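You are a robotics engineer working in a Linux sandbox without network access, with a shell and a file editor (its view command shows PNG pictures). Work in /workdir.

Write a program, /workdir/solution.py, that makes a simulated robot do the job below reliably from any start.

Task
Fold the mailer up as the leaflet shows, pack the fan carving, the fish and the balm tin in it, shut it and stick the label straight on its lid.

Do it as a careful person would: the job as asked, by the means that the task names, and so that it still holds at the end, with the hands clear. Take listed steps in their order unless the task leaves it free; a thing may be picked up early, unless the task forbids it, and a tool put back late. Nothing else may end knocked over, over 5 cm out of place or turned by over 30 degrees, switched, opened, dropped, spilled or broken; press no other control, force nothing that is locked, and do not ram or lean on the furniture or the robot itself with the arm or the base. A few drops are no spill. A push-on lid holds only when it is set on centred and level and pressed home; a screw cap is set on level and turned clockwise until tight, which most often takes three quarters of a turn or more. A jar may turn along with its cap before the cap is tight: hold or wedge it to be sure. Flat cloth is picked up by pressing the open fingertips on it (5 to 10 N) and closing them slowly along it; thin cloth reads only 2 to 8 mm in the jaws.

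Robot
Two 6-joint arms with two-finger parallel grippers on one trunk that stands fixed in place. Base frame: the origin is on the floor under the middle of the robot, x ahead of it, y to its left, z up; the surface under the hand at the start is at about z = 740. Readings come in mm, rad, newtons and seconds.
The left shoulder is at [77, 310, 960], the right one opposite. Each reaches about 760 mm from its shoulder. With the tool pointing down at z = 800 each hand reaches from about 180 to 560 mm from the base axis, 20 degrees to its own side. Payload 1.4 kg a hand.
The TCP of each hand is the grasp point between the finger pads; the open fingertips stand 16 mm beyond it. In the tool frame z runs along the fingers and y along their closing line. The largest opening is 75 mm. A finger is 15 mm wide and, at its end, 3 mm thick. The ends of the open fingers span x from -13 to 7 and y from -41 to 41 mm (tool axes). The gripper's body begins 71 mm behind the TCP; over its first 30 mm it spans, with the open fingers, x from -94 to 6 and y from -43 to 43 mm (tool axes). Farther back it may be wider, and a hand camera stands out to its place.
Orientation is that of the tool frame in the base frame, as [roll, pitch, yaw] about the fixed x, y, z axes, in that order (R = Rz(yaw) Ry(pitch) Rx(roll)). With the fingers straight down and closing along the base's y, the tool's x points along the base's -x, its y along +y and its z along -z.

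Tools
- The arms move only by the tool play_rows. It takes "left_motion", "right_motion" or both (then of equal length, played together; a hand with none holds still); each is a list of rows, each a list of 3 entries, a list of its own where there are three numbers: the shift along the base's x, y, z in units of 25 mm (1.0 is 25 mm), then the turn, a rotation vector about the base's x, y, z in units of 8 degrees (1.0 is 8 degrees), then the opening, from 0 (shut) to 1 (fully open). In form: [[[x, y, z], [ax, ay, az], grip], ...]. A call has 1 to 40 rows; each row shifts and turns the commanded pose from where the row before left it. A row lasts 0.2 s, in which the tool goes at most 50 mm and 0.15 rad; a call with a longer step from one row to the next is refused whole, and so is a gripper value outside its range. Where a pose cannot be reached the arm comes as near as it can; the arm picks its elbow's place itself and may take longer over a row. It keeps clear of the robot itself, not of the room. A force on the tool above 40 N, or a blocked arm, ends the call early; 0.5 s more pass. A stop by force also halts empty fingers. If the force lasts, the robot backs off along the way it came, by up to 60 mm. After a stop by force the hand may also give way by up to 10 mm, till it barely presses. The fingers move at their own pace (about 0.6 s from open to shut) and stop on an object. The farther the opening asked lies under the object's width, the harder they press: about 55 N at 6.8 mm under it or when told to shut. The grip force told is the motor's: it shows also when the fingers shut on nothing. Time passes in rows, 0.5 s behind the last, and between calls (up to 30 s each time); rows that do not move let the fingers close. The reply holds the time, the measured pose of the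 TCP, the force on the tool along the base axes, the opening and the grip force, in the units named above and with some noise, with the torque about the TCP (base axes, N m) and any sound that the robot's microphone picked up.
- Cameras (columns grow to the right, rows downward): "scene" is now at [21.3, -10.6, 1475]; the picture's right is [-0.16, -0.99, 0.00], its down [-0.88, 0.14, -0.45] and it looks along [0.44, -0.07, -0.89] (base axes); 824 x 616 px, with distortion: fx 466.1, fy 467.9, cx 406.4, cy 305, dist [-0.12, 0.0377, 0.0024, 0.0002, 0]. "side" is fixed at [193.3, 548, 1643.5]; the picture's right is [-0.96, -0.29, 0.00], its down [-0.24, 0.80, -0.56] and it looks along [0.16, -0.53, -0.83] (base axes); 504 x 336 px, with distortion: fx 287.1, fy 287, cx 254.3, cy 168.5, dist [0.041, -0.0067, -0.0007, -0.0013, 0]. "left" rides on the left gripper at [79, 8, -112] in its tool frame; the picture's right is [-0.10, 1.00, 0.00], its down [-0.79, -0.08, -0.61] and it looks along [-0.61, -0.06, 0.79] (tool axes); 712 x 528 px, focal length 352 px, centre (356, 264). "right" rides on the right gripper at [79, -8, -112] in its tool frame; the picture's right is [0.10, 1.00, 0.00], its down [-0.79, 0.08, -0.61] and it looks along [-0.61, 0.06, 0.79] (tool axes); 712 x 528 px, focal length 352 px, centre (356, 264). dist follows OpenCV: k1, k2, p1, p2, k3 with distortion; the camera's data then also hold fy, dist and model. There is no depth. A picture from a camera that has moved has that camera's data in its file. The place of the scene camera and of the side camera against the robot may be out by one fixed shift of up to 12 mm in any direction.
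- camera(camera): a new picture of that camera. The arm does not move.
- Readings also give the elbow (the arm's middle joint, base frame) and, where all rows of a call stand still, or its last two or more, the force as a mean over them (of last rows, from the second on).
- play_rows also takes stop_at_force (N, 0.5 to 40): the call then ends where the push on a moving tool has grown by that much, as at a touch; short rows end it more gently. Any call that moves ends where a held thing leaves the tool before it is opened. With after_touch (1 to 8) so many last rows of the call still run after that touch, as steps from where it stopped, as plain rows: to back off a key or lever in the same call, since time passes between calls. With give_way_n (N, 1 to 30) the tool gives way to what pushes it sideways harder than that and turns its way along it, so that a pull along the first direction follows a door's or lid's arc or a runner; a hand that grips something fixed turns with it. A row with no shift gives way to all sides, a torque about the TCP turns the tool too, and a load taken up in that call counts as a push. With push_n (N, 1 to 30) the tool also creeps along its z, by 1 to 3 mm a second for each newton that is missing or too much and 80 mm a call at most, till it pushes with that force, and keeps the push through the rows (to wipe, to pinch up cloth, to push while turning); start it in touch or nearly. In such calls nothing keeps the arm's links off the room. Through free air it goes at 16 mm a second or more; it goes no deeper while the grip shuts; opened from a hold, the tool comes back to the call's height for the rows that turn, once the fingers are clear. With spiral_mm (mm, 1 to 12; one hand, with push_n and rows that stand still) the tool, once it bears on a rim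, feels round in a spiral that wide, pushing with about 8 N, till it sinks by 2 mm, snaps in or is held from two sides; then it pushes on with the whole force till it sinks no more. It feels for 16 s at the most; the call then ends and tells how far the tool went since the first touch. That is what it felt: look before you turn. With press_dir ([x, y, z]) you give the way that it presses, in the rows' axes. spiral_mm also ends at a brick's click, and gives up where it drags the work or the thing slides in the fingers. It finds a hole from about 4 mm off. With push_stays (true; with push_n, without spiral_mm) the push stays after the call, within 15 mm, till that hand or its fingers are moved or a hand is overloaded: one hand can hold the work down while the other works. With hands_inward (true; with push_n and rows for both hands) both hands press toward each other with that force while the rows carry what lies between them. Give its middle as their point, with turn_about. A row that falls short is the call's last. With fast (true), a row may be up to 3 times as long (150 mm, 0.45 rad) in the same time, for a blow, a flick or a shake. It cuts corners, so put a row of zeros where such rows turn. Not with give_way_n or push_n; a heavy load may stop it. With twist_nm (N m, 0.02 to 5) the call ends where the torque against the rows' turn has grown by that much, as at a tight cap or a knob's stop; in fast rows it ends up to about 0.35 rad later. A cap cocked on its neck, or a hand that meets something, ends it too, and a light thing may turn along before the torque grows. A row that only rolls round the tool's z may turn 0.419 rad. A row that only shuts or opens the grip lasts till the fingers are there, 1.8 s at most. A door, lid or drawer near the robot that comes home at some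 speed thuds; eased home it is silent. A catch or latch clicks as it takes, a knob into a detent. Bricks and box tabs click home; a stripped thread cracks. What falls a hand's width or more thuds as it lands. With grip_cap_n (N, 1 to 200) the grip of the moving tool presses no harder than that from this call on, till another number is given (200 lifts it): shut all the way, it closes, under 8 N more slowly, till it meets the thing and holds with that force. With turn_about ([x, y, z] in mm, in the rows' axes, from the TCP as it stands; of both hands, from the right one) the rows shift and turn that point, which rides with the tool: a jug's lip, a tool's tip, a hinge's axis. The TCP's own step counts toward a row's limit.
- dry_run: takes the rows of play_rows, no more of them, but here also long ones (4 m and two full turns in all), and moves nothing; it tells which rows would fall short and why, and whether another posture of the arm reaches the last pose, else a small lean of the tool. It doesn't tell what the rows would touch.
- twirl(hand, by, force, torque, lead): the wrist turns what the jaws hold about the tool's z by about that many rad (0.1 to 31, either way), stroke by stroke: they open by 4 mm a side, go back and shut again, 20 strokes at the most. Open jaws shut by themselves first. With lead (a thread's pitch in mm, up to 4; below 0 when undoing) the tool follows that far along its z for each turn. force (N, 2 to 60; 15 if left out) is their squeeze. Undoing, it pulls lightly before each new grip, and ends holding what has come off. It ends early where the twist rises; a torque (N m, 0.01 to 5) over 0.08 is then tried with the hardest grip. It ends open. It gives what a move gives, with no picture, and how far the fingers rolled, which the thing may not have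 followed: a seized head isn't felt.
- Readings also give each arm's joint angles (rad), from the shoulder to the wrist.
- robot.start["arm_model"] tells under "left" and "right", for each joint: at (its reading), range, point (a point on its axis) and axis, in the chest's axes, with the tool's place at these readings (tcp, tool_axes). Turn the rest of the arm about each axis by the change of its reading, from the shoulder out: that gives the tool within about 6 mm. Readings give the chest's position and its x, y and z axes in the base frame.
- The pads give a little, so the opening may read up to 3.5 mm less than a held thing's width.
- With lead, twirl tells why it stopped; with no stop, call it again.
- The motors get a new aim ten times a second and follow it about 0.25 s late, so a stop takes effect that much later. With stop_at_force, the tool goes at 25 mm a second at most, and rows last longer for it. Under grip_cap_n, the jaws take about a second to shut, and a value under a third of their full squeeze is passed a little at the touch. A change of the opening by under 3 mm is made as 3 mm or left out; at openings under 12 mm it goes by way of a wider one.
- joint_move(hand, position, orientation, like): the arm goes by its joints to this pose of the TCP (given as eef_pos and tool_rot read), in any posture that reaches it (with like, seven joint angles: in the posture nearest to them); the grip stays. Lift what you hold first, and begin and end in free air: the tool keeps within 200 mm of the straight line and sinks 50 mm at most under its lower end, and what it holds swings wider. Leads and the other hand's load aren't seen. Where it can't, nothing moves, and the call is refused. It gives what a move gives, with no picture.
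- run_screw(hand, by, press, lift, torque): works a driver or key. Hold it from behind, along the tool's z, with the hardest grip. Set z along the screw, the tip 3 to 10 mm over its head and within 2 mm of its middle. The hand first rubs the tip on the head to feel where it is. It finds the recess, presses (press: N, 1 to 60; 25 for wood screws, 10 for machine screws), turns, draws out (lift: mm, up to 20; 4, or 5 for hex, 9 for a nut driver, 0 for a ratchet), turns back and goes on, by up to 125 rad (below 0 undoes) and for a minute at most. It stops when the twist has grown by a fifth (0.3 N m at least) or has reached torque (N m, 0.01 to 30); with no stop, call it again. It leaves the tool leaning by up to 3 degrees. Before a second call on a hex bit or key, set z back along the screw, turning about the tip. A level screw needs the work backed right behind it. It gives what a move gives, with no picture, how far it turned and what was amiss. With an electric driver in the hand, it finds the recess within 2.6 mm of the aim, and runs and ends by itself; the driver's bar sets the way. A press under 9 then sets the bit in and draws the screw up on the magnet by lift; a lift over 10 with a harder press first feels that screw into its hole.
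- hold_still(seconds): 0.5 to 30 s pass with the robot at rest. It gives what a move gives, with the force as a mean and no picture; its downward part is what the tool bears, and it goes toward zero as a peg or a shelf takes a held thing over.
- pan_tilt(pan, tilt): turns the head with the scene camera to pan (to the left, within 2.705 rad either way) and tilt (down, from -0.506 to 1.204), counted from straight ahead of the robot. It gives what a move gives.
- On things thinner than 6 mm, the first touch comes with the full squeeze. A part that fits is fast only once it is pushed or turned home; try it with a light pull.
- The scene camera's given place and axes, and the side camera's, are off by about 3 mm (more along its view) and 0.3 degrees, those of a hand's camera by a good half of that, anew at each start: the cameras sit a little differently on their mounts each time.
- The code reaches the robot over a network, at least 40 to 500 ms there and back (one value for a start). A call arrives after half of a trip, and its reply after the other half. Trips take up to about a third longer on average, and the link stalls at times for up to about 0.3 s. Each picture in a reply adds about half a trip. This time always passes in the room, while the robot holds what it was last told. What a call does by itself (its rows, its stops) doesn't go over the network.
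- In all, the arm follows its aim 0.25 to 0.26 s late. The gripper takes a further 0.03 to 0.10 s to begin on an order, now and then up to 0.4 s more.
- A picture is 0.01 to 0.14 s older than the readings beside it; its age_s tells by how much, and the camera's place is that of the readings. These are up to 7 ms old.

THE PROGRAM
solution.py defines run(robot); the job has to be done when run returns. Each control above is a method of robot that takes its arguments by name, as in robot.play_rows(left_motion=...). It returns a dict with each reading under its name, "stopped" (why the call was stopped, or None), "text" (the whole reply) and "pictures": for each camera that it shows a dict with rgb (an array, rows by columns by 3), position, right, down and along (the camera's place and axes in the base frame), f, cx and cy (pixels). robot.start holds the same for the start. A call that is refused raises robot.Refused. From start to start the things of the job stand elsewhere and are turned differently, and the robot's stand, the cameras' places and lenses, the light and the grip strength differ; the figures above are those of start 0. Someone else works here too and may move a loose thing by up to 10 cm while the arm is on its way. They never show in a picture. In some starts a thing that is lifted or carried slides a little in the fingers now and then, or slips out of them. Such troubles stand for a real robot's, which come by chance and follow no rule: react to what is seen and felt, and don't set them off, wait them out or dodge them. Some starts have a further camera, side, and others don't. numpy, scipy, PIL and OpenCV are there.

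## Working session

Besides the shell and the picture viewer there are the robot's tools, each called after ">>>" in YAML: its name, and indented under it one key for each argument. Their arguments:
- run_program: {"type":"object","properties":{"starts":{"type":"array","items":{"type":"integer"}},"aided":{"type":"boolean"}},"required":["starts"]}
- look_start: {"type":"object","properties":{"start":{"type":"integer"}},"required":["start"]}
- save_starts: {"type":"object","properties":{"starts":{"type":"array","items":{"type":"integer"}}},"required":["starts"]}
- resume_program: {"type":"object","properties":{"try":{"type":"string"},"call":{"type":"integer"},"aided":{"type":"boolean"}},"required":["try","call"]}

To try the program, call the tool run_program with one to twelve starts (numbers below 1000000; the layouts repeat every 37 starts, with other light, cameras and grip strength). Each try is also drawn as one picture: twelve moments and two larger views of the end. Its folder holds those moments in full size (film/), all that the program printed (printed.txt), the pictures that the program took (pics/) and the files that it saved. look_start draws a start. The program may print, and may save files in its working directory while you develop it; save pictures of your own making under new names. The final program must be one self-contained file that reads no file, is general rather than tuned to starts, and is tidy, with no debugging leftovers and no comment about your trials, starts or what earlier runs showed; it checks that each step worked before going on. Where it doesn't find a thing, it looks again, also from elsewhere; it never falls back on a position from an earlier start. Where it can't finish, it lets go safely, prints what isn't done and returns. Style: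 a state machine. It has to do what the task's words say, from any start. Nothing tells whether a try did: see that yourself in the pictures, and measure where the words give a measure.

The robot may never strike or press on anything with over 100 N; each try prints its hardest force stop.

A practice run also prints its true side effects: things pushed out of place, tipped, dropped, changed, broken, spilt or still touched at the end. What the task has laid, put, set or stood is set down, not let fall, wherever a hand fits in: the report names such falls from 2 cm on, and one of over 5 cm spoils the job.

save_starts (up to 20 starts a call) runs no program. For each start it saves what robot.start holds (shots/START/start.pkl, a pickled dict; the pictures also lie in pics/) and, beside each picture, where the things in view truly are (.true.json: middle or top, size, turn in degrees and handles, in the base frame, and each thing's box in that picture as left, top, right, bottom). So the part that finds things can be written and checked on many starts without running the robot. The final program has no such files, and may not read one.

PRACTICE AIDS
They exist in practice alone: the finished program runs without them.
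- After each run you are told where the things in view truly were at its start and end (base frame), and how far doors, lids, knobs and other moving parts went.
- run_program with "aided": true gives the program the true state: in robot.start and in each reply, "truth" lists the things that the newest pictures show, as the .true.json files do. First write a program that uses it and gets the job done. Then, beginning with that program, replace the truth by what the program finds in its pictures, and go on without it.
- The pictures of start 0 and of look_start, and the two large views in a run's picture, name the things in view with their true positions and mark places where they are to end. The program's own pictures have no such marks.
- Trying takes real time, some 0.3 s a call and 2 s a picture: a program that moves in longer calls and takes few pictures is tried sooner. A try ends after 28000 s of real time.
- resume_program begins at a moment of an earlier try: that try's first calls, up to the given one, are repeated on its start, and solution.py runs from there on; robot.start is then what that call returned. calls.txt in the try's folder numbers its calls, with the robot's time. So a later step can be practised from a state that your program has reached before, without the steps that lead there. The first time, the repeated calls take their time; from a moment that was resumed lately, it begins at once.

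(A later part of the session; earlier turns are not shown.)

```bash
cd /workdir && cat src/d_box.py src/f_moves.py src/g_lid.py
```

```text
# ---------------------------------------------------------------- the mailer with its folds

def make_panels():
    """Each panel's parent, the way from its hinge to its free edge, the hinge's distance, its outline."""
    def both(half):
        return half + [(u, -v) for u, v in half[::-1]]

    panels = {
        'floor': (None, (1, 0), 0, both([(-61.5, 98.2), (61.5, 98.2)])),
        'front': ('floor', (-1, 0), 61.5, both([(-61.5, 95), (-134.5, 95)])),
        'back': ('floor', (1, 0), 61.5, both([(61.5, 95), (134.6, 95)])),
        'lid': ('back', (1, 0), 134.6, both([(134.6, 87.3), (254.4, 87.3)])),
        'tuck': ('lid', (1, 0), 254.4, both([(254.4, 83), (302, 83), (316, 77), (322, 63)]))}
    ear = [(64.5, 95), (64.5, 152.5), (116, 152.5), (129.5, 129.5), (132, 95)]
    wing = [(137, 87.3), (140.3, 103), (149, 118), (165, 135), (187.5, 150.8), (225, 150.8), (247.3, 87.3)]
    for hand, side in ('left ', 1), ('right ', -1):
        for name, parent, outline in (
                ('front ear', 'front', [(-u, v) for u, v in ear]), ('back ear', 'back', ear), ('wing', 'lid', wing),
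                ('outer', 'floor', [(-63, 98.2), (-63, 171.3), (63, 171.3), (63, 98.2)]),
                ('top', hand + 'outer', [(-59, 171.3), (-59, 178.2), (59, 178.2), (59, 171.3)]),
                ('inner', hand + 'top', [(-59, 178.2), (-56.5, 250), (56.5, 250), (59, 178.2)])):
            panels[hand + name] = parent, (0, side), outline[0][1], [(u, v * side) for u, v in outline]
    return panels


PANELS = make_panels()


def fold(frame, angles):
    """Each panel's axes and origin when the mailer lies at a frame, folded by these angles."""
    poses = {None: (frame.axes, frame.origin + [0, 0, CARD / 2])}
    for name, (parent, (du, dv), distance, _) in PANELS.items():
        axes, origin = poses[parent]
        hinge, bent = np.array([du, dv, 0]) * distance, axes @ turn(np.array([dv, -du, 0]) * angles.get(name, 0))
        poses[name] = bent, origin + (axes - bent) @ hinge
    return poses


# ---------------------------------------------------------------- moves by touch

NO_PUSH = (0, 0, 0)


def press_down(hand, force, against=(0, 0), height=CARD):
    """Set the fingertips on what lies under them and leave them pressing."""
    hand.sweep([dict(z=height + 9), dict(z=height - 1, speed=4), dict(push=(0, 0, 3 - force)),
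                dict(push=(*against, 3 - force))])


def touch_down(hand, height=0.0, reach=9):
    """Lower the working point till it stays behind its command; give the height at which it rests."""
    hand.sweep([dict(z=height + 14), dict(z=height + 7, speed=4)])
    lag = hand.miss()[2]
    for depth in np.arange(1, reach, 1.3):
        hand.go(z=height - lag - depth, speed=3)
        if hand.miss()[2] > lag + 1.2:
            return hand.where()[2]
    raise Failed('nothing was felt under the fingers')


def pinch(hand, what, thinnest=1.0, thickest=4.5, **change):
    hand.go(gap=0, **change)
    if not thinnest < hand.gap < thickest:
        hand.go(settle=3)
    if not thinnest < hand.gap < thickest:
        raise Failed(f'the {what} is not between the fingers')


def let_go(hand):
    """Set down what a hand carries, open its fingers and draw them out of whatever they are at."""
    hand.take_stance()
    while hand.laden and hand.gap > 10 and hand.miss()[2] < 4:
        hand.go(z=hand.stance['z'] - 6, gap=0)
    hand.laden = False
    hand.sweep([dict(gap=min(hand.gap + 16, WIDEST))], settle=3, grip_cap_n=200)
    ways = [dict(z=max(hand.stance['z'] + 70, 150)), dict(w=min(hand.stance['w'] + 140, 450))]
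    for way in ways[::-1] if abs(hand.axes[1, 2]) > 0.85 else ways:
        with suppress(Failed):
            hand.go(speed=12, **way)


# ---------------------------------------------------------------- moves for the flat blank

HALF_DEPTH, WALL = 61.5, 73.0
EAR_HINGE, EAR = 95.0, 57.5
SIDE_HINGE, SIDE_EDGE, ROLL_HINGE, TAB = 98.2, 250.0, 175.0, 3.0


def drag(hands, box, goal):
    """Slide the flat blank to a goal under the fingertips of both hands."""
    for hand in hands:
        hand.fly(box, u=0, w=135, z=45, gap=30)
        touch_down(hand, CARD)
        hand.go(push=(0, 0, -10))
        spot = hand.mirror * [0, 135, 0]
        way = (goal.world(spot) - box.world(spot)) @ goal.axes * hand.mirror
        hand.stance['push'] = way * 7 / max(np.linalg.norm(way), 8) - [0, 0, 10]
    hands[0].carry(goal, both=True)
    for _ in range(4):
        for hand in hands:
            hand.stance['push'] = hand.stance['push'] - np.clip(hand.miss() * [0.35, 0.35, 0], -2.5, 2.5)
        hands[0].carry(goal, both=True)
    for hand in hands:
        u, w, _ = hand.where()
        hand.go(u=u, w=w, push=(0, 0, -6))
    for hand in hands:
        hand.sweep([dict(push=NO_PUSH), dict(z=10), dict(z=60)])


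def on_arc(key, hinge, angle, radius, height=CARD / 2, force=0.0, lead=0.0, **rest):
    """The stance on a flap that is folded up by an angle, pushing toward its hinge and leading round it."""
    away, up = np.sign(hinge) * np.array([key == 'u', key == 'w', 0]), np.array([0, 0, 1])
    push = -(force * cos(angle) + lead * sin(angle)) * away + (lead * cos(angle) - force * sin(angle)) * up
    return {key: hinge + np.sign(hinge) * radius * cos(angle), 'z': height + radius * sin(angle), 'push': push, **rest}


def feel_edge(hand, edge):
    """Slide a fingertip along the table till it stops at a flap's edge; give that edge and the table's height."""
    hand.go(w=edge + 7, z=20, push=NO_PUSH)
    table = touch_down(hand)
    hand.go(w=edge, z=hand.stance['z'] - 0.8, push=(0, -14, 0), speed=1)
    while hand.where()[2] < table + 0.8 and hand.stance['z'] < table + 4:
        hand.go(z=hand.stance['z'] + 0.9, settle=1)
    return np.clip(hand.where()[1], edge - 5, edge + 4), table


def lift_by_edge(hand, hinge, edge, angle, force=16, dip=0):
    """Raise a flat flap by the friction of a fingertip against its edge, and let it spring back.

    Up to the angle dip the hand turns with the flap, so that its other finger keeps the hinge down.
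    """
    edge, table = feel_edge(hand, edge)
    hand.sweep([dict(w=edge, push=(0, -force, 0))]
               + [on_arc('w', hinge, a, edge - hinge, table + 1.5, force + min(a / 4, 2), speed=1 if a < 8 else 3 + a / 6,
                         roll=hand.stance['roll'] - min(a, np.interp(a, (25, 60), (dip, 0))))
                  for a in np.r_[5, 8, np.linspace(13, angle, 9)]])
    hand.go(speed=8, **on_arc('w', hinge, angle - 6, edge - hinge + 12, table))
    return table


def start_side(hand, box, force):
    """Bend a side's inner wall up so far that a finger gets under it."""
    hand.fly(box, u=-30, w=SIDE_EDGE, z=70, roll=4, gap=73, finger=OUTER)
    hand.go(u=next((u for u in range(-44, 0, 8) if hand.reaches(u=u - 4, z=-12)), 0), z=45)
    lift_by_edge(hand, ROLL_HINGE, SIDE_EDGE + TAB * (hand.stance['u'] < -10), 85, force, dip=9)
    hand.go(u=-20, w=205, z=105)


def crease_ear(hand, box, u, angle):
    """Fold an ear, from the angle that it has, so far over its flat wall that it springs back to upright."""
    hand.fly(box, u=u, w=160, z=80, roll=4, pitch=-14 * (u < 0), gap=60, finger=OUTER)
    table = lift_by_edge(hand, EAR_HINGE, EAR_HINGE + EAR, 68) if angle < 20 else 1
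    hand.sweep([dict(w=160, z=50, roll=15, gap=30), dict(w=158, z=table + 4, roll=22)]
               + [dict(w=w, z=z, speed=8) for w, z in ((140, table + 6), (128, 16), (112, 28), (95, 38))])
    hand.sweep([on_arc('w', EAR_HINGE, a, 41, roll=25, gap=20) for a in (115, 140, 158, 172)], speed=10,
               settle=20 if hand.name == 'left' else 8)
    hand.sweep([on_arc('w', EAR_HINGE, a, 44) for a in (130, 100, 75)] + [dict(z=90, w=130, roll=10)], speed=16)


# ---------------------------------------------------------------- moves for the walls

def on_back_ear(wall, pitch, up=37, out=30, floor=0):
    """The stance on a back ear, so far up its wall and out from it; wall and floor slope by these angles."""
    height = 2 * HALF_DEPTH * sin(floor) + up * sin(wall) + out * cos(wall)
    return dict(u=HALF_DEPTH * (2 * cos(floor) - 1) + up * cos(wall) - out * sin(wall),
                z=height + CARD / 2 - FINGERTIP_HALF_WIDTH * abs(sin(pitch)), pitch=pitch)


def grip_back_ear(hand, box, wall, pitch):
    hand.fly(box, w=EAR_HINGE + 3, gap=40, **on_back_ear(wall, pitch, up=60, out=90))
    hand.sweep([dict(speed=16, **on_back_ear(wall, pitch)), dict(w=EAR_HINGE)])
    pinch(hand, 'back ear')


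def turn_back_wall(hand, start, end):
    """Take the back wall, by its gripped ear, from one pair of wall and floor slopes to another."""
    lean = hand.stance['pitch'] - start[0]
    hand.sweep([on_back_ear(wall, wall + lean, floor=floor) for wall, floor in np.linspace(start, end, 12)], settle=1)


def leave_back_ear(hand):
    hand.go(gap=35)
    hand.sweep([on_back_ear(40, 0, up=70, out=75), dict(u=0, w=170, z=150, pitch=10)])


def tip_box(hand):
    """Tip the box by its back ear over its front wall, which the other hand holds down, and so crease that wall."""
    press_down(hand.other, 12)
    turn_back_wall(hand, (41, 1), (88, 68))
    turn_back_wall(hand, (88, 68), (58, 30))
    hand.other.sweep([dict(push=NO_PUSH), dict(z=55)])
    turn_back_wall(hand, (58, 30), (41, 1))


def raise_front_wall(hand, rest):
    """Take the front wall's raised edge on a pad, push the wall upright and pinch it."""
    depth = min(WALL * sin(rest) - 13, 25)

    def by_edge(angle):
        return on_arc('u', -HALF_DEPTH, angle, WALL, CARD / 2 - depth + np.interp(angle, (28, 60), (0, 4)),
                      3 * cos(angle), (angle - rest) / 15, gap=np.interp(angle, (40, 85), (74, 20)))

    hand.sweep([dict(u=-138, gap=74, finger=INNER, speed=25), dict(z=22, speed=14)]
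               + [by_edge(angle) for angle in np.linspace(rest, 90, 9)], speed=8)
    hand.go(z=40, roll=-1, pitch=28, gap=16, push=(3.5, 0, -1), speed=8)
    pinch(hand, 'front wall', 1, 6, u=-HALF_DEPTH + 2, finger=MIDDLE, push=NO_PUSH, settle=2)


def pin_front_ear(hand, heading, slack):
    """Lower the fingers that hold the back ear over the front ear. Tells whether that went in between them."""
    hand.sweep([dict(heading=heading, w=EAR_HINGE + 30 * sin(heading), **on_back_ear(70, 32))]
               + [on_back_ear(wall, wall - 42) for wall in (80, 90)] + [dict(push=(-3, 0, -10))], speed=12, settle=1)
    lag, force = hand.miss(), hand.force[2]
    for pitch in 52, 55, 57, 59, 61, 63:
        hand.go(settle=1, **on_back_ear(90, pitch))
        if hand.miss()[2] - lag[2] + (hand.force[2] - force) / 4 > 3:
            break
    return pitch > 56 and hand.miss()[0] - lag[0] < slack


def on_inner_wall(outer, bend, radius=45, off=3, **rest):
    """The stance on a side's inner wall when the outer wall slopes and the inner is bent by these angles."""
    slopes = np.array([outer, outer + bend / 2, outer + bend, outer + bend - 90])
    lengths = np.array([WALL, 6.9, radius, off])
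    return dict(w=SIDE_HINGE + lengths @ cos(slopes), z=CARD / 2 + lengths @ sin(slopes), **rest)


def lift_side(hand, box, outer, bend):
    """Pinch a side's bent inner wall and draw the outer wall up by it, so that it stays half raised."""
    edge = on_inner_wall(outer, bend, 75, 0)['w']
    hand.fly(box, u=-15, w=edge + 32, z=115, roll=35, pitch=12, gap=70, finger=OUTER)
    hand.sweep([dict(w=max(edge + beyond, 206), z=z) for beyond, z in ((32, 75), (16, 31), (0, 17), (-17, 14))]
               + [on_inner_wall(outer, 55 - outer, off=1)], speed=14)
    hand.go(gap=0, settle=1)
    if hand.gap > 1:
        hand.sweep([on_inner_wall(outer, 90 - roll - outer, off=0, finger=MIDDLE, roll=roll, pitch=12 + outer / 5)
                    for outer, roll in np.linspace((10, 29), (80, -12), 8)], speed=16, settle=3)
    hand.go(gap=40, finger=MIDDLE)
    hand.sweep([dict(w=hand.stance['w'] + 20, z=170), dict(w=235, z=150, roll=30)])


def astride_side(outer, bend):
    """The stance with the inner fingertip on a side's inner wall and the outer one behind its outer wall."""
    stance = on_inner_wall(outer, bend, np.interp(bend, (30, 62, 100), (22, 40, 50)), finger=INNER)
    beside = np.interp(bend, (62, 100, 125, 155), (3, 10, 10, 3))
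    out = SIDE_HINGE + 58 * cos(outer) + beside * sin(outer) - stance['w']
    down = stance['z'] - 58 * sin(outer) + beside * cos(outer)
    roll = np.clip(np.degrees(np.arctan2(down, out)), 3, 50)
    pitch = np.interp(outer, (50, 88), (15, np.interp(bend, (62, 100), (32, 42))))
    gap = np.clip(min(out / cos(roll), (stance['z'] - 16) / sin(roll)), 30, 74)
    return dict(stance, u=np.interp(pitch, (15, 32), (-5, 5)), roll=roll, pitch=pitch, gap=gap)


def roll_side(hand, box, outer, bend):
    """Lead a half raised side over the ears and take it between the fingers."""
    first, over = astride_side(outer, bend), (88, np.clip(bend, 62, 85))
    slope = 75 - first['roll']
    before = dict(first, w=first['w'] + 65 * cos(slope), z=first['z'] + 65 * sin(slope))
    hand.fly(box, **dict(before, z=155))
    hand.sweep([dict(before, speed=20)] + [astride_side(*pair) for pair in np.linspace((outer, bend), over, 7)],
               speed=12)
    hand.sweep([astride_side(*pair) for pair in np.linspace(over, (89, 155), 9)], speed=10)


def squeeze_side(hand):
    """Shut the fingers on a straddled side. Tells whether both its walls are between them."""
    for _ in range(4):
        hand.go(w=EAR_HINGE, z=25, gap=0, settle=3)
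        if hand.gap < 9.8:
            break
        hand.go(gap=hand.gap + 4)
    return 6.5 < hand.gap < 15


def press_side(hand):
    """Press a squeezed side's tabs home with the palm. Tells whether they clicked, or hold the wall off the finger."""
    hand.clicks = 0
    hand.sweep([dict(gap=0)], settle=2, grip_cap_n=2)
    hand.sweep([dict(z=18, push=(0, 0, -force)) for force in (0, 5, 10, 15, 20, 22, 24)], settle=4)
    for force in np.arange(27, 52, 3):
        if np.linalg.norm(hand.force) > 32.5:
            break
        hand.go(push=(0, 0, -force), settle=4)
    hand.go(settle=8)
    hand.sweep([dict(push=(0, 0, -12)), dict(push=NO_PUSH)])
    hand.sweep([dict(gap=28), dict(z=27, speed=3)], settle=2, grip_cap_n=200)
    hand.go(gap=20, w=EAR_HINGE - 1, settle=3)
    return hand.clicks > 0 or hand.squeeze < 0.7


def lock_side(hand):
    """Shut a straddled side and leave it. Tells whether it is locked."""
    hand.sweep([dict(finger=MIDDLE, u=u, w=101 - gap / 2, gap=gap, roll=0, z=25) for u, gap in ((15, 28), (21, 22))],
               speed=10)
    locked = any(squeeze_side(hand) and press_side(hand) for _ in range(4))
    hand.go(gap=26 if locked else 60, settle=2)
    hand.sweep([dict(z=40), dict(u=5, z=110, pitch=30), dict(u=-35, pitch=18), dict(u=-50, w=190, z=125)], speed=16)
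    return locked


def hold_side(hand, box):
    """Take a locked side between the fingers, not so hard that its tabs are wedged out."""
    hand.fly(box, u=-25, w=EAR_HINGE, z=115, pitch=18, gap=34)
    hand.sweep([dict(z=42)], speed=16, grip_cap_n=22)
    pinch(hand, 'side of the box', 7, 12, settle=3)


def leave_side(hand):
    hand.go(gap=26, push=NO_PUSH, settle=2)
    hand.sweep([dict(z=105, u=-35), dict(z=125, u=-50, w=190)], grip_cap_n=200)


# ---------------------------------------------------------------- moves for the lid

LID, WING_HINGE = 119.8, 87.3
RIM = WALL + CARD / 2


def hold_lid(hand, box):
    """Pinch the upright lid across the hinge of a flat wing."""
    hand.fly(box, u=20, w=210, z=165, heading=90, pitch=70, gap=50)
    hand.sweep([dict(u=HALF_DEPTH + 2, w=175), dict(w=70, z=150)], speed=20)
    pinch(hand, 'lid')


def fold_wing(hand, box):
    """Sweep a wing round with one finger till it lies on the upright lid, and squeeze the two."""
    def on_wing(angle):
        radius, force = np.interp(angle, (90, 140), (47, 37)), np.interp(angle, (0, 50, 110, 165), (0, 3, 3, 0))
        u = HALF_DEPTH - radius * sin(angle) + np.interp(angle, (0, 90), (8, 1.5)) * cos(angle)
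        behind = HALF_DEPTH + np.interp(angle, (0, 90, 140), (14, 12, 3))
        return dict(u=u, w=WING_HINGE + radius * cos(angle) + 1.5 * sin(angle), gap=behind - u,
                    push=(-force * cos(angle), -force * sin(angle), 0))

    hand.fly(box, u=0, w=210, z=150, heading=90, pitch=72, finger=INNER, gap=6)
    hand.sweep([dict(u=HALF_DEPTH + 25, w=175, z=130), dict(w=on_wing(0)['w'])])
    hand.sweep([on_wing(angle) for angle in (0, 25, 50, 70, 90, 110, 130, 150, 165)], speed=8)
    pinch(hand, 'folded wing', 4, 11, u=HALF_DEPTH - 0.5, finger=MIDDLE, settle=3)


def leave_wing(hand):
    hand.sweep([dict(u=HALF_DEPTH - 18, gap=50, push=NO_PUSH), dict(u=HALF_DEPTH - 28, w=85, gap=74), dict(w=130),
                dict(w=190, z=170)], speed=14)


def on_lid(lid, radius):
    """The place (u, z) on the lid's outer face, so far from its hinge, when it is shut by an angle."""
    return np.array([HALF_DEPTH - radius * sin(lid) + CARD / 2 * cos(lid),
                     RIM + radius * cos(lid) + CARD / 2 * sin(lid)])


def on_tuck(lid, tuck, radius):
    """The place (u, z) on the tuck flap's outer face, so far from its hinge."""
    return on_lid(lid, LID) - on_lid(lid, 0) + on_lid(lid + tuck, radius)


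def at(place, **rest):
    return dict(u=place[0], z=place[1], **rest)


def start_tuck(hand, box):
    """Pinch the upright tuck flap and bend it forward, so that it stays leaning."""
    hand.fly(box, u=40, w=170, z=280, heading=90, pitch=50, gap=50)
    hand.sweep([dict(u=HALF_DEPTH + 2, w=110, z=280), dict(w=15, z=RIM + LID + 38, pitch=42)], speed=20)
    pinch(hand, 'tuck flap')
    hand.sweep([at(on_tuck(0, angle, 40), roll=-angle, push=(0, 0, -4)) for angle in range(0, 71, 10)], settle=3)
    hand.sweep([at(on_tuck(0, angle, 40), roll=-angle, push=NO_PUSH) for angle in (60, 50, 38)])
    hand.go(gap=30)
    hand.go(speed=14, **at(on_tuck(0, 32, 88)))


def behind_tuck(lid, tuck, radius=50):
    """The stance with the inner fingertip on the tuck flap and the outer one clear of the lid."""
    u, z = on_tuck(lid, tuck, radius)
    return dict(u=u, z=z, finger=INNER, roll=-lid * tuck / 220,
                gap=np.clip(HALF_DEPTH - (z - RIM) * sin(lid) / cos(lid) + 22 - u, 12, 74))


def fold_tuck(hand, box, lid, tuck):
    """Come down behind the leaning tuck flap and sweep it round to an angle."""
    hand.fly(box, u=30, w=170, z=280, heading=90, pitch=45, gap=12, finger=INNER)
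    hand.sweep([dict(behind_tuck(lid, 5, 88), w=20, pitch=42), dict(behind_tuck(lid, 15), w=5, speed=14)])
    for angles in np.array_split(np.linspace(25, tuck, 11), 3):
        hand.sweep([dict(behind_tuck(lid, angle), push=(0, 0, -3)) for angle in angles], speed=10)
        if hand.miss()[2] > 12:
            raise Failed('the tuck flap does not fold')


def leave_tuck(hand):
    hand.sweep([dict(behind_tuck(0, angle, 52), push=NO_PUSH) for angle in (110, 90, 65)]
               + [dict(z=260, w=60, gap=30), dict(w=190, z=240, pitch=60)], speed=14)


def astride_lid(lid):
    """The stance with the outer fingertip on the lid and the inner one holding the tuck flap in."""
    front = on_tuck(lid, 114, 48)
    du, dz = on_lid(lid, LID - np.interp(lid, (0, 35), (20, 40))) - front
    return at(front, finger=INNER, gap=np.hypot(du, dz), roll=-np.degrees(np.arctan2(dz, du)),
              push=(0, 0, np.interp(lid, (15, 42), (-8, -4))))


def lower_lid(hand, lid):
    """Bring the lid down with its tuck flap held in, till the flap is behind the front wall."""
    for angles in np.array_split(np.linspace(lid, 58, 6), 3):
        hand.sweep([astride_lid(angle) for angle in angles], speed=8)
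    for angle, gap, roll in (62, 54, -15), (70, 66, 0):
        hand.go(speed=8, **at(on_lid(angle, LID - 40), finger=OUTER, gap=gap, roll=roll))


def press_lid(hand):
    hand.sweep([at(on_lid(angle, LID - 40), gap=70, roll=5, push=(0, 0, -4)) for angle in (80, 90)], speed=6, settle=1)
    hand.sweep([dict(push=(0, 0, -force)) for force in (8, 12, 16, 20)], settle=4)
    hand.sweep([dict(push=NO_PUSH), dict(z=130, speed=10), dict(w=150)])
```

```bash
cd /workdir && cat src/c_flat.py src/e_sight.py src/g_pack.py
```

```text
# ---------------------------------------------------------------- the flat blank

OUTLINE = [(322, 0), (322, 63), (319.3, 73), (312, 80.3), (302, 83), (255, 83), (255, 88),
           (247.3, 88), (225, 150.8), (187.5, 150.8), (165, 135), (149, 118), (140.3, 103),
           (137, 88.5), (133, 95), (129.5, 129.5), (116, 152.5), (63, 152.5), (63, 173), (59, 173),
           (56.5, 250), (-56.5, 250), (-59, 173), (-63, 173), (-63, 152.5), (-116, 152.5),
           (-129.5, 129.5), (-132, 96), (-134.5, 96), (-134.5, 12)]
CREASES = [((61.5, 0), (61.5, 92)), ((-61.5, 0), (-61.5, 92)), ((134.6, 0), (134.6, 84)),
           ((254.4, 0), (254.4, 80)), ((-15, 98.2), (15, 98.2)), ((68, 95), (128, 95)),
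           ((-68, 95), (-128, 95)), ((142, 87.3), (244, 87.3))]


def blank_marks(spacing=12):
    """Points on the blank's outline and creases, their normals, and which are creases."""
    marks = []
    for crease, lines in enumerate((zip(OUTLINE, OUTLINE[1:]), CREASES)):
        for start, end in np.array(list(lines), float):
            along = unit(end - start)
            count = int(np.linalg.norm(end - start) / spacing + 0.3)
            for index in range(count):
                u, v = start + (end - start) * (index + 0.5) / count
                if not (v > 249 and 16 < abs(u) < 49):
                    marks += [(u, v * side, CARD, along[1], -along[0] * side, 0, crease)
                              for side in (1, -1)]
    marks = np.array(marks)
    return marks[:, :3], marks[:, 3:6], marks[:, 6] > 0


MARKS, NORMALS, IS_CREASE = blank_marks()


def search_blank(view, near, reach, swing, cell=2.0, blur=1.2):
    """The frame, within reach and swing of another, where the blank's outline fits best."""
    rim, span = int(350 / cell), int(reach / cell)
    plan = cv2.GaussianBlur(view.plan(view.shade, near, (rim + span) * cell, cell, CARD), (0, 0), blur)
    slope = np.nan_to_num(np.stack(np.gradient(plan)))
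    slope /= np.hypot(*slope) + 0.02
    best = -np.inf, None
    for yaw in np.arange(-swing, swing + 0.1, 1.0):
        axes = turn([0, 0, yaw])
        cells = np.rint(MARKS[~IS_CREASE] @ axes.T / cell).astype(int) + rim
        score = np.zeros((2 * span + 1,) * 2, np.float32)
        for (row, column, _), (du, dv, _) in zip(cells, (NORMALS[~IS_CREASE] @ axes.T).tolist()):
            patch = slope[:, row:row + 2 * span + 1, column:column + 2 * span + 1]
            score += du * patch[0] + dv * patch[1]
        if score.max() > best[0]:
            row, column = np.unravel_index(score.argmax(), score.shape)
            best = score.max(), near.moved((row - span) * cell, (column - span) * cell, yaw)
    return best[1]


def match_marks(view, frame, reach):
    """Marks of the blank found within reach: their places, their pixels, their normals there."""
    points, normals = frame.world(MARKS), NORMALS @ frame.axes.T
    alongs = np.cross([0, 0, 1], normals)
    sight = view.place - points
    rim_seen = np.maximum((sight * normals).sum(1) / sight[:, 2] * CARD, 0)
    window, across = np.arange(-6, 6.1, 0.5), np.arange(-reach - 6, reach + 6.1, 0.5)
    strips = (points[:, None, None] + across[:, None, None] * normals[:, None, None]
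              + np.linspace(-5, 5, 9)[:, None] * alongs[:, None, None])
    profiles = view.read(view.shade, strips).mean(2)
    pixels = view.project(points)
    crossing = unit(view.project(points + alongs) - pixels)[:, ::-1] * [1, -1]
    scale = np.abs(((view.project(points + normals) - pixels) * crossing).sum(1))
    usable = np.isfinite(profiles).all(1) & (sight @ view.axes[:, 2] < -20) & (scale > 0.33)
    found, shifts = [], []
    for index in np.flatnonzero(usable):
        blur = 1.27 / scale[index]
        if IS_CREASE[index]:
            model = -0.12 * np.exp(-window**2 / (8 + blur**2))
        else:
            model = 0.5 * erf((window - rim_seen[index]) / blur) - 0.4 * erf(window / blur)
        model -= model.mean()
        cuts = np.lib.stride_tricks.sliding_window_view(profiles[index], len(window))
        cuts = cuts - cuts.mean(1, keepdims=True)
        fit = cuts @ unit(model) / np.sqrt((cuts**2).sum(1) + 0.1 * model @ model)
        top = fit.argmax()
        if fit[top] > 0.55 and 0 < top < len(fit) - 1:
            before, peak, after = fit[top - 1:top + 2]
            found.append(index)
            shifts.append((top + 0.5 * (before - after) / (before - 2 * peak + after)) / 2 - reach)
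    seen = points[found] + normals[found] * np.array(shifts)[:, None]
    return points[found], view.project(seen), crossing[found]


def mark_errors(view, matches):
    points, pixels, crossing = matches
    return ((view.project(points) - pixels) * crossing).sum(1)


def settle_view(view, frame, reaches, looseness):
    """Move a view's camera until it sees the blank at the frame; give the marks that agree."""
    place, axes, change = view.place, view.axes, np.zeros(6)

    def errors(change, matches):
        shift, spin = np.split(change * looseness, 2)
        view.place = frame.origin + shift + turn([0, 0, spin[2]]) @ (place - frame.origin)
        view.axes = turn(spin) @ axes
        return np.r_[mark_errors(view, matches), change * 0.5]

    for reach in reaches:
        matches = match_marks(view, frame, reach)
        for loss, scale in ('soft_l1', 0.5), ('cauchy', reach / 6):
            change = least_squares(errors, change, loss=loss, f_scale=scale, args=(matches,)).x
        agree = np.abs(errors(change, matches)[:-6]) < 1
    return [part[agree] for part in matches]


def carry_view(view, seen, true):
    """Move a view's camera along the table so that what it saw at one frame lies at another."""
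    view.place, view.axes = true.world(seen.local(view.place)), true.axes @ seen.axes.T @ view.axes


def see_fingertips(view):
    """How far, in tool axes, the shut fingertips lie beside the place that the camera's data give them."""
    place, axes = view.mount
    corner = (FINGERTIP + [FINGERTIP_HALF_WIDTH, 0, 0] - place) @ axes
    expected = (view.lens @ corner / corner[2])[:2]
    column, row = np.rint(expected).astype(int) - 20
    patch = view.rgb[row:row + 45, column:column + 41, :2].mean(2)
    dark = patch < (np.median(patch[:10]) + np.median(patch[-3:, 17:24])) / 2
    top = len(dark) - np.argmax(dark[::-1].sum(1) < 6)
    seen = column + np.nonzero(dark[top:top + 4])[1].mean(), row + top
    return axes[:, :2] @ (seen - expected) * corner[2] / view.lens[0, 0]


def hide_shut_fingers(view, side):
    outline = np.array([(354, 203), (375, 245), (455, 345), (460, 385), (522, 385), (522, 528),
                        (150, 528), (150, 398), (240, 398), (255, 325), (335, 245)])
    outline = (outline - (356, 264)) * (-side, 1) * view.lens[0, 0] / 352 + view.lens[:2, 2]
    mask = cv2.fillPoly(np.zeros(view.shade.shape, np.uint8), [outline.astype(np.int32)], 1)
    view.shade[cv2.dilate(mask, np.ones((17, 17))) > 0] = np.nan


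def fit_arm(hand, sightings):
    """Set the arm's joint offsets and base shift so that its camera's sightings agree."""
    chain = hand.chain

    def errors(values):
        chain.offsets, chain.shift = values[:6], values[6:]
        misses = [values / [3, 3, 3, 5, 5, 6, 15, 15, 10]]
        for view, place, axes in sightings:
            hand.place_view(view)
            ahead = [0, 0, 170]
            misses += [view.place + view.axes @ ahead - place - axes @ ahead,
                       3 * turn_of(view.axes @ axes.T)]
        return np.concatenate(misses)

    result = least_squares(errors, np.r_[chain.offsets, chain.shift], loss='soft_l1')
    return np.linalg.norm(errors(result.x)[9:].reshape(-1, 6), axis=1)



def make_edges(spacing=8):
    """Points on the mailer's edges and hinges, their steps along them and their panels; each panel's borders."""
    points, steps, owners, borders = [], [], [], []
    for index, (name, (_, _, _, outline)) in enumerate(PANELS.items()):
        corners = np.array(outline, float)
        ways = np.roll(corners, -1, 0) - corners
        for corner, way in zip(corners, ways):
            count = int(np.linalg.norm(way) / spacing + 0.5)
            for point in corner + way * (np.arange(count)[:, None] + 0.5) / count:
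                if all(parent != name or point @ out < hinge - 0.5 for parent, out, hinge, _ in PANELS.values()):
                    points.append([*point, 0])
                    steps.append([*way / count, 0])
                    owners.append(index)
        outward = unit(ways[:, ::-1] * [1, -1])
        outward *= np.sign(((corners - corners.mean(0)) * outward).sum(1))[:, None]
        borders.append(np.resize(np.c_[outward, (corners * outward).sum(1)], (8, 3)))
    return np.array(points), np.array(steps), np.array(owners), np.array(borders).transpose(0, 2, 1)


EDGE_POINTS, EDGE_STEPS, EDGE_PANELS, BORDERS = make_edges()
WAYS = 12


def visible_edges(frame, angles, eye):
    """The edge points, with their steps, that the mailer does not hide from an eye. A NaN angle drops a flap."""
    axes, origins = map(np.array, zip(*list(fold(frame, angles).values())[1:]))
    points = np.einsum('nij,nj->ni', axes[EDGE_PANELS], EDGE_POINTS) + origins[EDGE_PANELS]
    steps = np.einsum('nij,nj->ni', axes[EDGE_PANELS], EDGE_STEPS)
    local, rays = (points - origins[:, None]) @ axes, unit(eye - points) @ axes
    reach = -local[..., 2] / (rays[..., 2] + 1e-9)
    crossing = local[..., :2] + rays[..., :2] * reach[..., None]
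    shown = ~((crossing @ BORDERS[:, :2] < BORDERS[:, 2:]).all(2) & (reach > 2)).any(0)
    shown &= np.isfinite(points[:, 0])
    return points[shown], steps[shown]


def warmth(rgb):
    """How much redder than blue colours are; card and wood are warm, the arms are not."""
    logs = np.log(rgb.astype(np.float32) + 4)
    return logs[..., 0] - logs[..., 2]


class Edges:
    """For each pixel of a view and each direction: how much speaks for an edge or a crease of the card there."""

    def __init__(self, view, frame, shrink=1):
        self.view, self.frame, self.shrink = view, frame, shrink
        rgb = cv2.resize(view.rgb.astype(np.float32), None, None, 1 / shrink, 1 / shrink, cv2.INTER_AREA)
        shade = shade_of(rgb)
        card_warmth, card_shade = [np.nanpercentile(view.plan(image, frame.moved(60, 0, 0), 170, 8, 0), 65)
                                   for image in (warmth(view.rgb), view.shade)]
        warm = cv2.GaussianBlur(warmth(rgb), (0, 0), 1) > card_warmth - 0.3
        gripper = cv2.erode(np.float32(~warm & (shade < card_shade)), np.ones((2, 2)))
        warm = cv2.dilate(np.float32(warm), np.ones((5, 5))) * (1 - cv2.dilate(gripper, np.ones((8, 8)), anchor=(3, 3)))
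        rows, columns = np.mgrid[-6:7, -6:7]
        energies = []
        for angle in np.arange(WAYS) * 180 / WAYS:
            along, across = columns * cos(angle) + rows * sin(angle), rows * cos(angle) - columns * sin(angle)
            bell = np.exp(-across**2 / 2 - along**2 / 14)
            step, line = across * bell, (np.average(across**2, weights=bell) - across**2) * bell
            energies.append(sum(cv2.filter2D(shade, -1, 2 * kernel / np.abs(kernel).sum())**2
                                for kernel in (step, line)))
        floor = 0.025**2 + 0.6 * np.mean(energies, 0)
        self.maps = np.concatenate([
            (np.minimum(energy / (floor + 1.6 * cv2.GaussianBlur(energy, (0, 0), 2.5)), 1) - 0.25) * warm
            for energy in energies])
        self.size = np.array(shade.shape[::-1])

    def pixels(self, points):
        return (self.view.project(points) + 0.5) / self.shrink - 0.5

    def sample(self, angles):
        """The visible edge points, their directions in the picture and their weights."""
        points, steps = visible_edges(self.frame, angles, self.view.place)
        pixels = self.pixels(points)
        strides = self.pixels(points + steps) - pixels
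        lengths, directions = np.linalg.norm(strides, axis=1), unit(strides)
        one, other = cKDTree(pixels).query_pairs(5, output_type='ndarray').T
        apart = pixels[one] - pixels[other]
        along = (apart * directions[one]).sum(1)
        overlap = (np.exp((along**2 - (apart**2).sum(1)) / 4) * (1 - np.abs(along) / 5)
                   * (directions[one] * directions[other]).sum(1)**8)
        lengths = np.minimum(lengths / 5, 1)
        crowd = lengths + sum(np.bincount(a, overlap * lengths[b], len(points)) for a, b in ((one, other), (other, one)))
        ways = np.rint(np.arctan2(strides[:, 1], strides[:, 0]) / np.pi * WAYS) % WAYS
        return points, ways, lengths / np.maximum(crowd, 1)

    def support(self, pixels, ways):
        """The evidence at pixels, given as one row for each edge point."""
        inside = ((pixels > 1) & (pixels < self.size - 2)).all(2)
        rows = pixels[..., 1] + (ways * self.size[1])[:, None].astype(np.float32)
        return inside * cv2.remap(self.maps, pixels[..., 0], rows, cv2.INTER_LINEAR)

    def score(self, angles):
        points, ways, weights = self.sample(angles)
        return weights @ self.support(self.pixels(points)[:, None].astype(np.float32), ways)[:, 0]

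    def search(self, angles, reach, cell, swing):
        """Move the frame to the best fit within reach and swing; give the share of the edges that agree."""
        frame, best = self.frame, -np.inf
        points, ways, weights = self.sample(angles)
        shifts = np.arange(-reach, reach + cell / 2, cell)
        shifts = np.stack(np.meshgrid(shifts, shifts, [1]), -1).reshape(-1, 3).astype(np.float32)
        for yaw in np.linspace(-swing, swing, 2 * int(swing / cell * 2.5) + 1):
            turned = frame.moved(0, 0, yaw).world(frame.local(points))
            pixels = self.pixels(turned)
            slopes = [self.pixels(turned + axis) - pixels for axis in frame.axes.T[:2]]
            support = self.support(shifts @ np.stack([*slopes, pixels], 1).astype(np.float32), ways)
            scores = weights @ support
            top = scores.argmax()
            if scores[top] > best:
                best, seen = scores[top], weights @ (support[:, top] != 0)
                self.frame = frame.moved(*shifts[top, :2].tolist(), yaw)
        return best / (seen + 20)

    def refine(self, angles):
        """Fit the frame closely, letting the walls stand a little off their angles; give the share that agrees."""
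        eased = dict(angles)
        for step in 1.5, 1, 0.5:
            for name in angles:
                if angles[name] > 10 and not name.endswith(('ear', 'top')):
                    eased.update(fit_hinges([self], eased, {name: eased[name] + step * np.arange(-4, 5)}))
            share = self.search(eased, 4 * step, 0.5 * step, step)
        return share

    def locate(self, angles):
        """Find the mailer near the frame, or else farther off."""
        finds = []
        for reach, cell, swing in (18, 1.5, 5), (120, 3, 33):
            self.search(angles, reach, cell, swing)
            finds.append((self.refine(angles), self.frame))
            if finds[0][0] > 0.31:
                break
        share, self.frame = max(finds, key=lambda find: find[0])
        if share < 0.2:
            raise Failed('the mailer is not in sight')


def fit_hinges(sights, angles, choices, reluctance=0.5):
    """The angles of some hinges, out of the choices for each, that agree best with the sights."""
    def merit(trial):
        change = sum(abs(angle - angles[name]) for name, angle in trial.items())
        return sum(edges.score({**angles, **trial}) for edges in sights) - min(change / 10, reluctance)

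    return max((dict(zip(choices, values)) for values in product(*choices.values())), key=merit)


# ---------------------------------------------------------------- the goods and the label

BOARD, FEEDER = 9.0, 75.0
# Each thing's tint against that of the table, the height of its outline, and that outline.
LOOKS = {
    'fan carving': ((0.11, -0.13, -0.95), 15, [(-27, 0), (-10, 48), (4, 43), (16, 31), (24, 16), (27, 0),
                                               (24, -16), (16, -31), (4, -43), (-10, -48)]),
    'fish': ((0.39, 0.2, -0.3), 9, [(0, -46), (11, -36), (17, -15), (13, 5), (6, 21), (14, 40), (14, 46),
                                    (-14, 46), (-14, 40), (-6, 21), (-13, 5), (-17, -15), (-11, -36)]),
    'balm tin': ((-0.58, -0.05, -0.85), 16, [(22 * cos(angle), 22 * sin(angle)) for angle in range(0, 360, 15)]),
    'label': ((-0.15, -0.25, 0.3), 0, [(-45, -30), (-45, 30), (45, 30), (45, -30)])}


def tints(view, near):
    """Redness, yellowness and shade of each pixel, against those of the table round a frame."""
    logs = np.log(cv2.GaussianBlur(view.rgb.astype(np.float32), (0, 0), 0.7) + 4)
    image = np.dstack([logs[..., :2] - logs[..., 1:], logs[..., :2].mean(2)])
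    table = view.plan(image, Frame(near.x, near.y), 200, 5, 0).reshape(-1, 3)
    table = table[table[:, :2].sum(1) > np.nanpercentile(table[:, :2].sum(1), 80) - 0.2]
    return image - np.median(table[table[:, 2] >= np.median(table[:, 2])], 0)


def match_thing(view, name, near, ground, reach, swing):
    """How well a thing on a ground is seen within reach and swing of a frame, and its frame."""
    tint, height, outline = LOOKS[name]
    swing = 0 if name == 'balm tin' else swing
    likeness = 1 / (1 + (((tints(view, near) - tint) / (0.14, 0.13, 0.55))**2).sum(2)**2).astype(np.float32)
    for cell, step in (2, 5), (0.5, 0.5):
        rim, span = int(68 / cell), int(reach / cell)
        plan = np.nan_to_num(view.plan(likeness, near, (rim + span) * cell, cell, ground + height), nan=0.3)
        finds = []
        for yaw in np.arange(-swing, swing + 0.1, step):
            corners = (np.array(outline) @ turn([0, 0, yaw])[:2, :2].T / cell + rim)[:, ::-1]
            shape = cv2.fillPoly(np.zeros((2 * rim + 1,) * 2, np.float32), [np.int32(corners * 16)], 1, shift=4)
            kernel = np.subtract(*[cv2.GaussianBlur(shape, (0, 0), blur / cell) for blur in (1.5, 5)])
            _, score, _, (column, row) = cv2.minMaxLoc(cv2.matchTemplate(plan, kernel, cv2.TM_CCORR))
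            finds.append((score / kernel.clip(0).sum(), (row - span) * cell, (column - span) * cell, yaw))
        score, *change = max(finds)
        near, reach, swing = near.moved(*change), 4, min(swing, 5)
    return score, near


def see_thing(view, name, near, ground, reach, swing):
    """The frame of a thing, or None where it is not seen."""
    score, frame = match_thing(view, name, near, ground, reach, swing)
    return frame if score > (0.45 if name == 'label' else 0.22) else None


# ---------------------------------------------------------------- moves for the goods

# Each thing's width, where along its length it is held, and the stance in which it is laid in the box.
GOODS = {'fan carving': (54, 0, dict(u=3, w=-41, heading=0, pitch=31, roll=7)),
         'fish': (34, -11, dict(u=0, w=11, heading=0, pitch=31, roll=0)),
         'balm tin': (49, 0, dict(u=1, w=55, heading=90, pitch=8, roll=-6))}


def hover(hand, name, spot):
    width, _, place = GOODS[name]
    hand.fly(spot, **dict(place, u=0, w=25, z=80, heading=90, gap=min(width + 26, 74)))


def straddle(hand, spot, hold):
    hand.refer(spot)
    hand.go(u=0, w=hold, z=BOARD + 32, heading=90, settle=2)


def pick(hand, name):
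    """Take the thing under the fingers across its width, and lift it clear of the others."""
    width, _, place = GOODS[name]
    lag = hand.miss()[2]
    ground = touch_down(hand, BOARD + 3, 20) - hand.gap / 2 * abs(sin(place['roll']))
    hand.sweep([dict(z=ground + 2.5 - max(lag, 0)), dict(gap=0)], settle=4, grip_cap_n=25)
    hand.laden = True
    hand.go(z=ground + 42, speed=10)
    if abs(hand.gap - width) > 7:
        raise Failed(f'the {name} is not between the fingers')


def lay(hand, name, box, hold):
    """Carry the held thing over the wall, set it on the floor of the box and let go."""
    width, _, place = GOODS[name]
    hand.refer(box)
    hand.sweep([dict(w=195), dict(place, u=-6 - hold, w=185), dict(w=160, z=RIM + 24), dict(w=place['w'])])
    hand.go(u=place['u'] - hold)
    hand.go(z=CARD + 24, speed=16)
    touch_down(hand, CARD + 6, 14)
    if hand.gap < width - 12:
        raise Failed(f'the {name} has slipped from the fingers')
    hand.laden = False
    hand.sweep([dict(gap=hand.gap + 9)], settle=2, grip_cap_n=200)
    hand.sweep([dict(z=30, speed=8), dict(z=RIM + 25), dict(u=-8), dict(w=250)])


# ---------------------------------------------------------------- moves for the label

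LID_TOP = RIM + CARD / 2
LABEL_PLACE = 0, -20, 0


def take_label(hand, label):
    """Pinch the label's free end and peel it off its feeder."""
    hand.refer(label)
    hand.sweep([dict(u=-54, w=0, z=80, heading=90, roll=-62, speed=14), dict(u=-34, z=76)], speed=6)
    hand.sweep([dict(u=-33, z=79, gap=8), dict(u=-32, z=82, gap=0)], settle=2)
    hand.sweep([dict(u=-32, z=90), dict(u=-28, z=110), dict(u=-24, z=135), dict(z=170, speed=12)], speed=5)


def lay_label(hand, spot):
    """Bring the label's far end down on the lid, then its held end."""
    hand.refer(spot)
    hand.sweep([dict(u=-15, w=0, z=127, heading=90, speed=12), dict(u=-24, z=110), dict(u=-29, z=95),
                dict(u=-31, z=84)], speed=6)


def free_label(hand):
    """Open the fingers and draw the lower one out from under the label."""
    hand.go(finger=INNER, gap=14, settle=3)
    hand.sweep([dict(u=-46, z=84, roll=-55), dict(u=-64, z=86), dict(u=-70, z=130, speed=16)], speed=3)
    hand.go(u=-30, w=120, z=160)


def reach_label(hand, spot):
    hand.fly(spot, u=20, w=80, z=150, heading=90, pitch=30, gap=8)
    hand.go(w=0, z=100)
    press_down(hand, 14, height=LID_TOP)


def rub_label(hand):
    """Press the label on at its ends, its corners and its middle."""
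    for w, gap in (0, 66), (-18, 70), (18, 70), (0, 24):
        hand.sweep([dict(push=NO_PUSH), dict(z=96), dict(u=0, w=w, gap=gap)])
        press_down(hand, 12, height=LID_TOP)
    hand.sweep([dict(push=NO_PUSH), dict(z=96), dict(w=100, z=150)])
```

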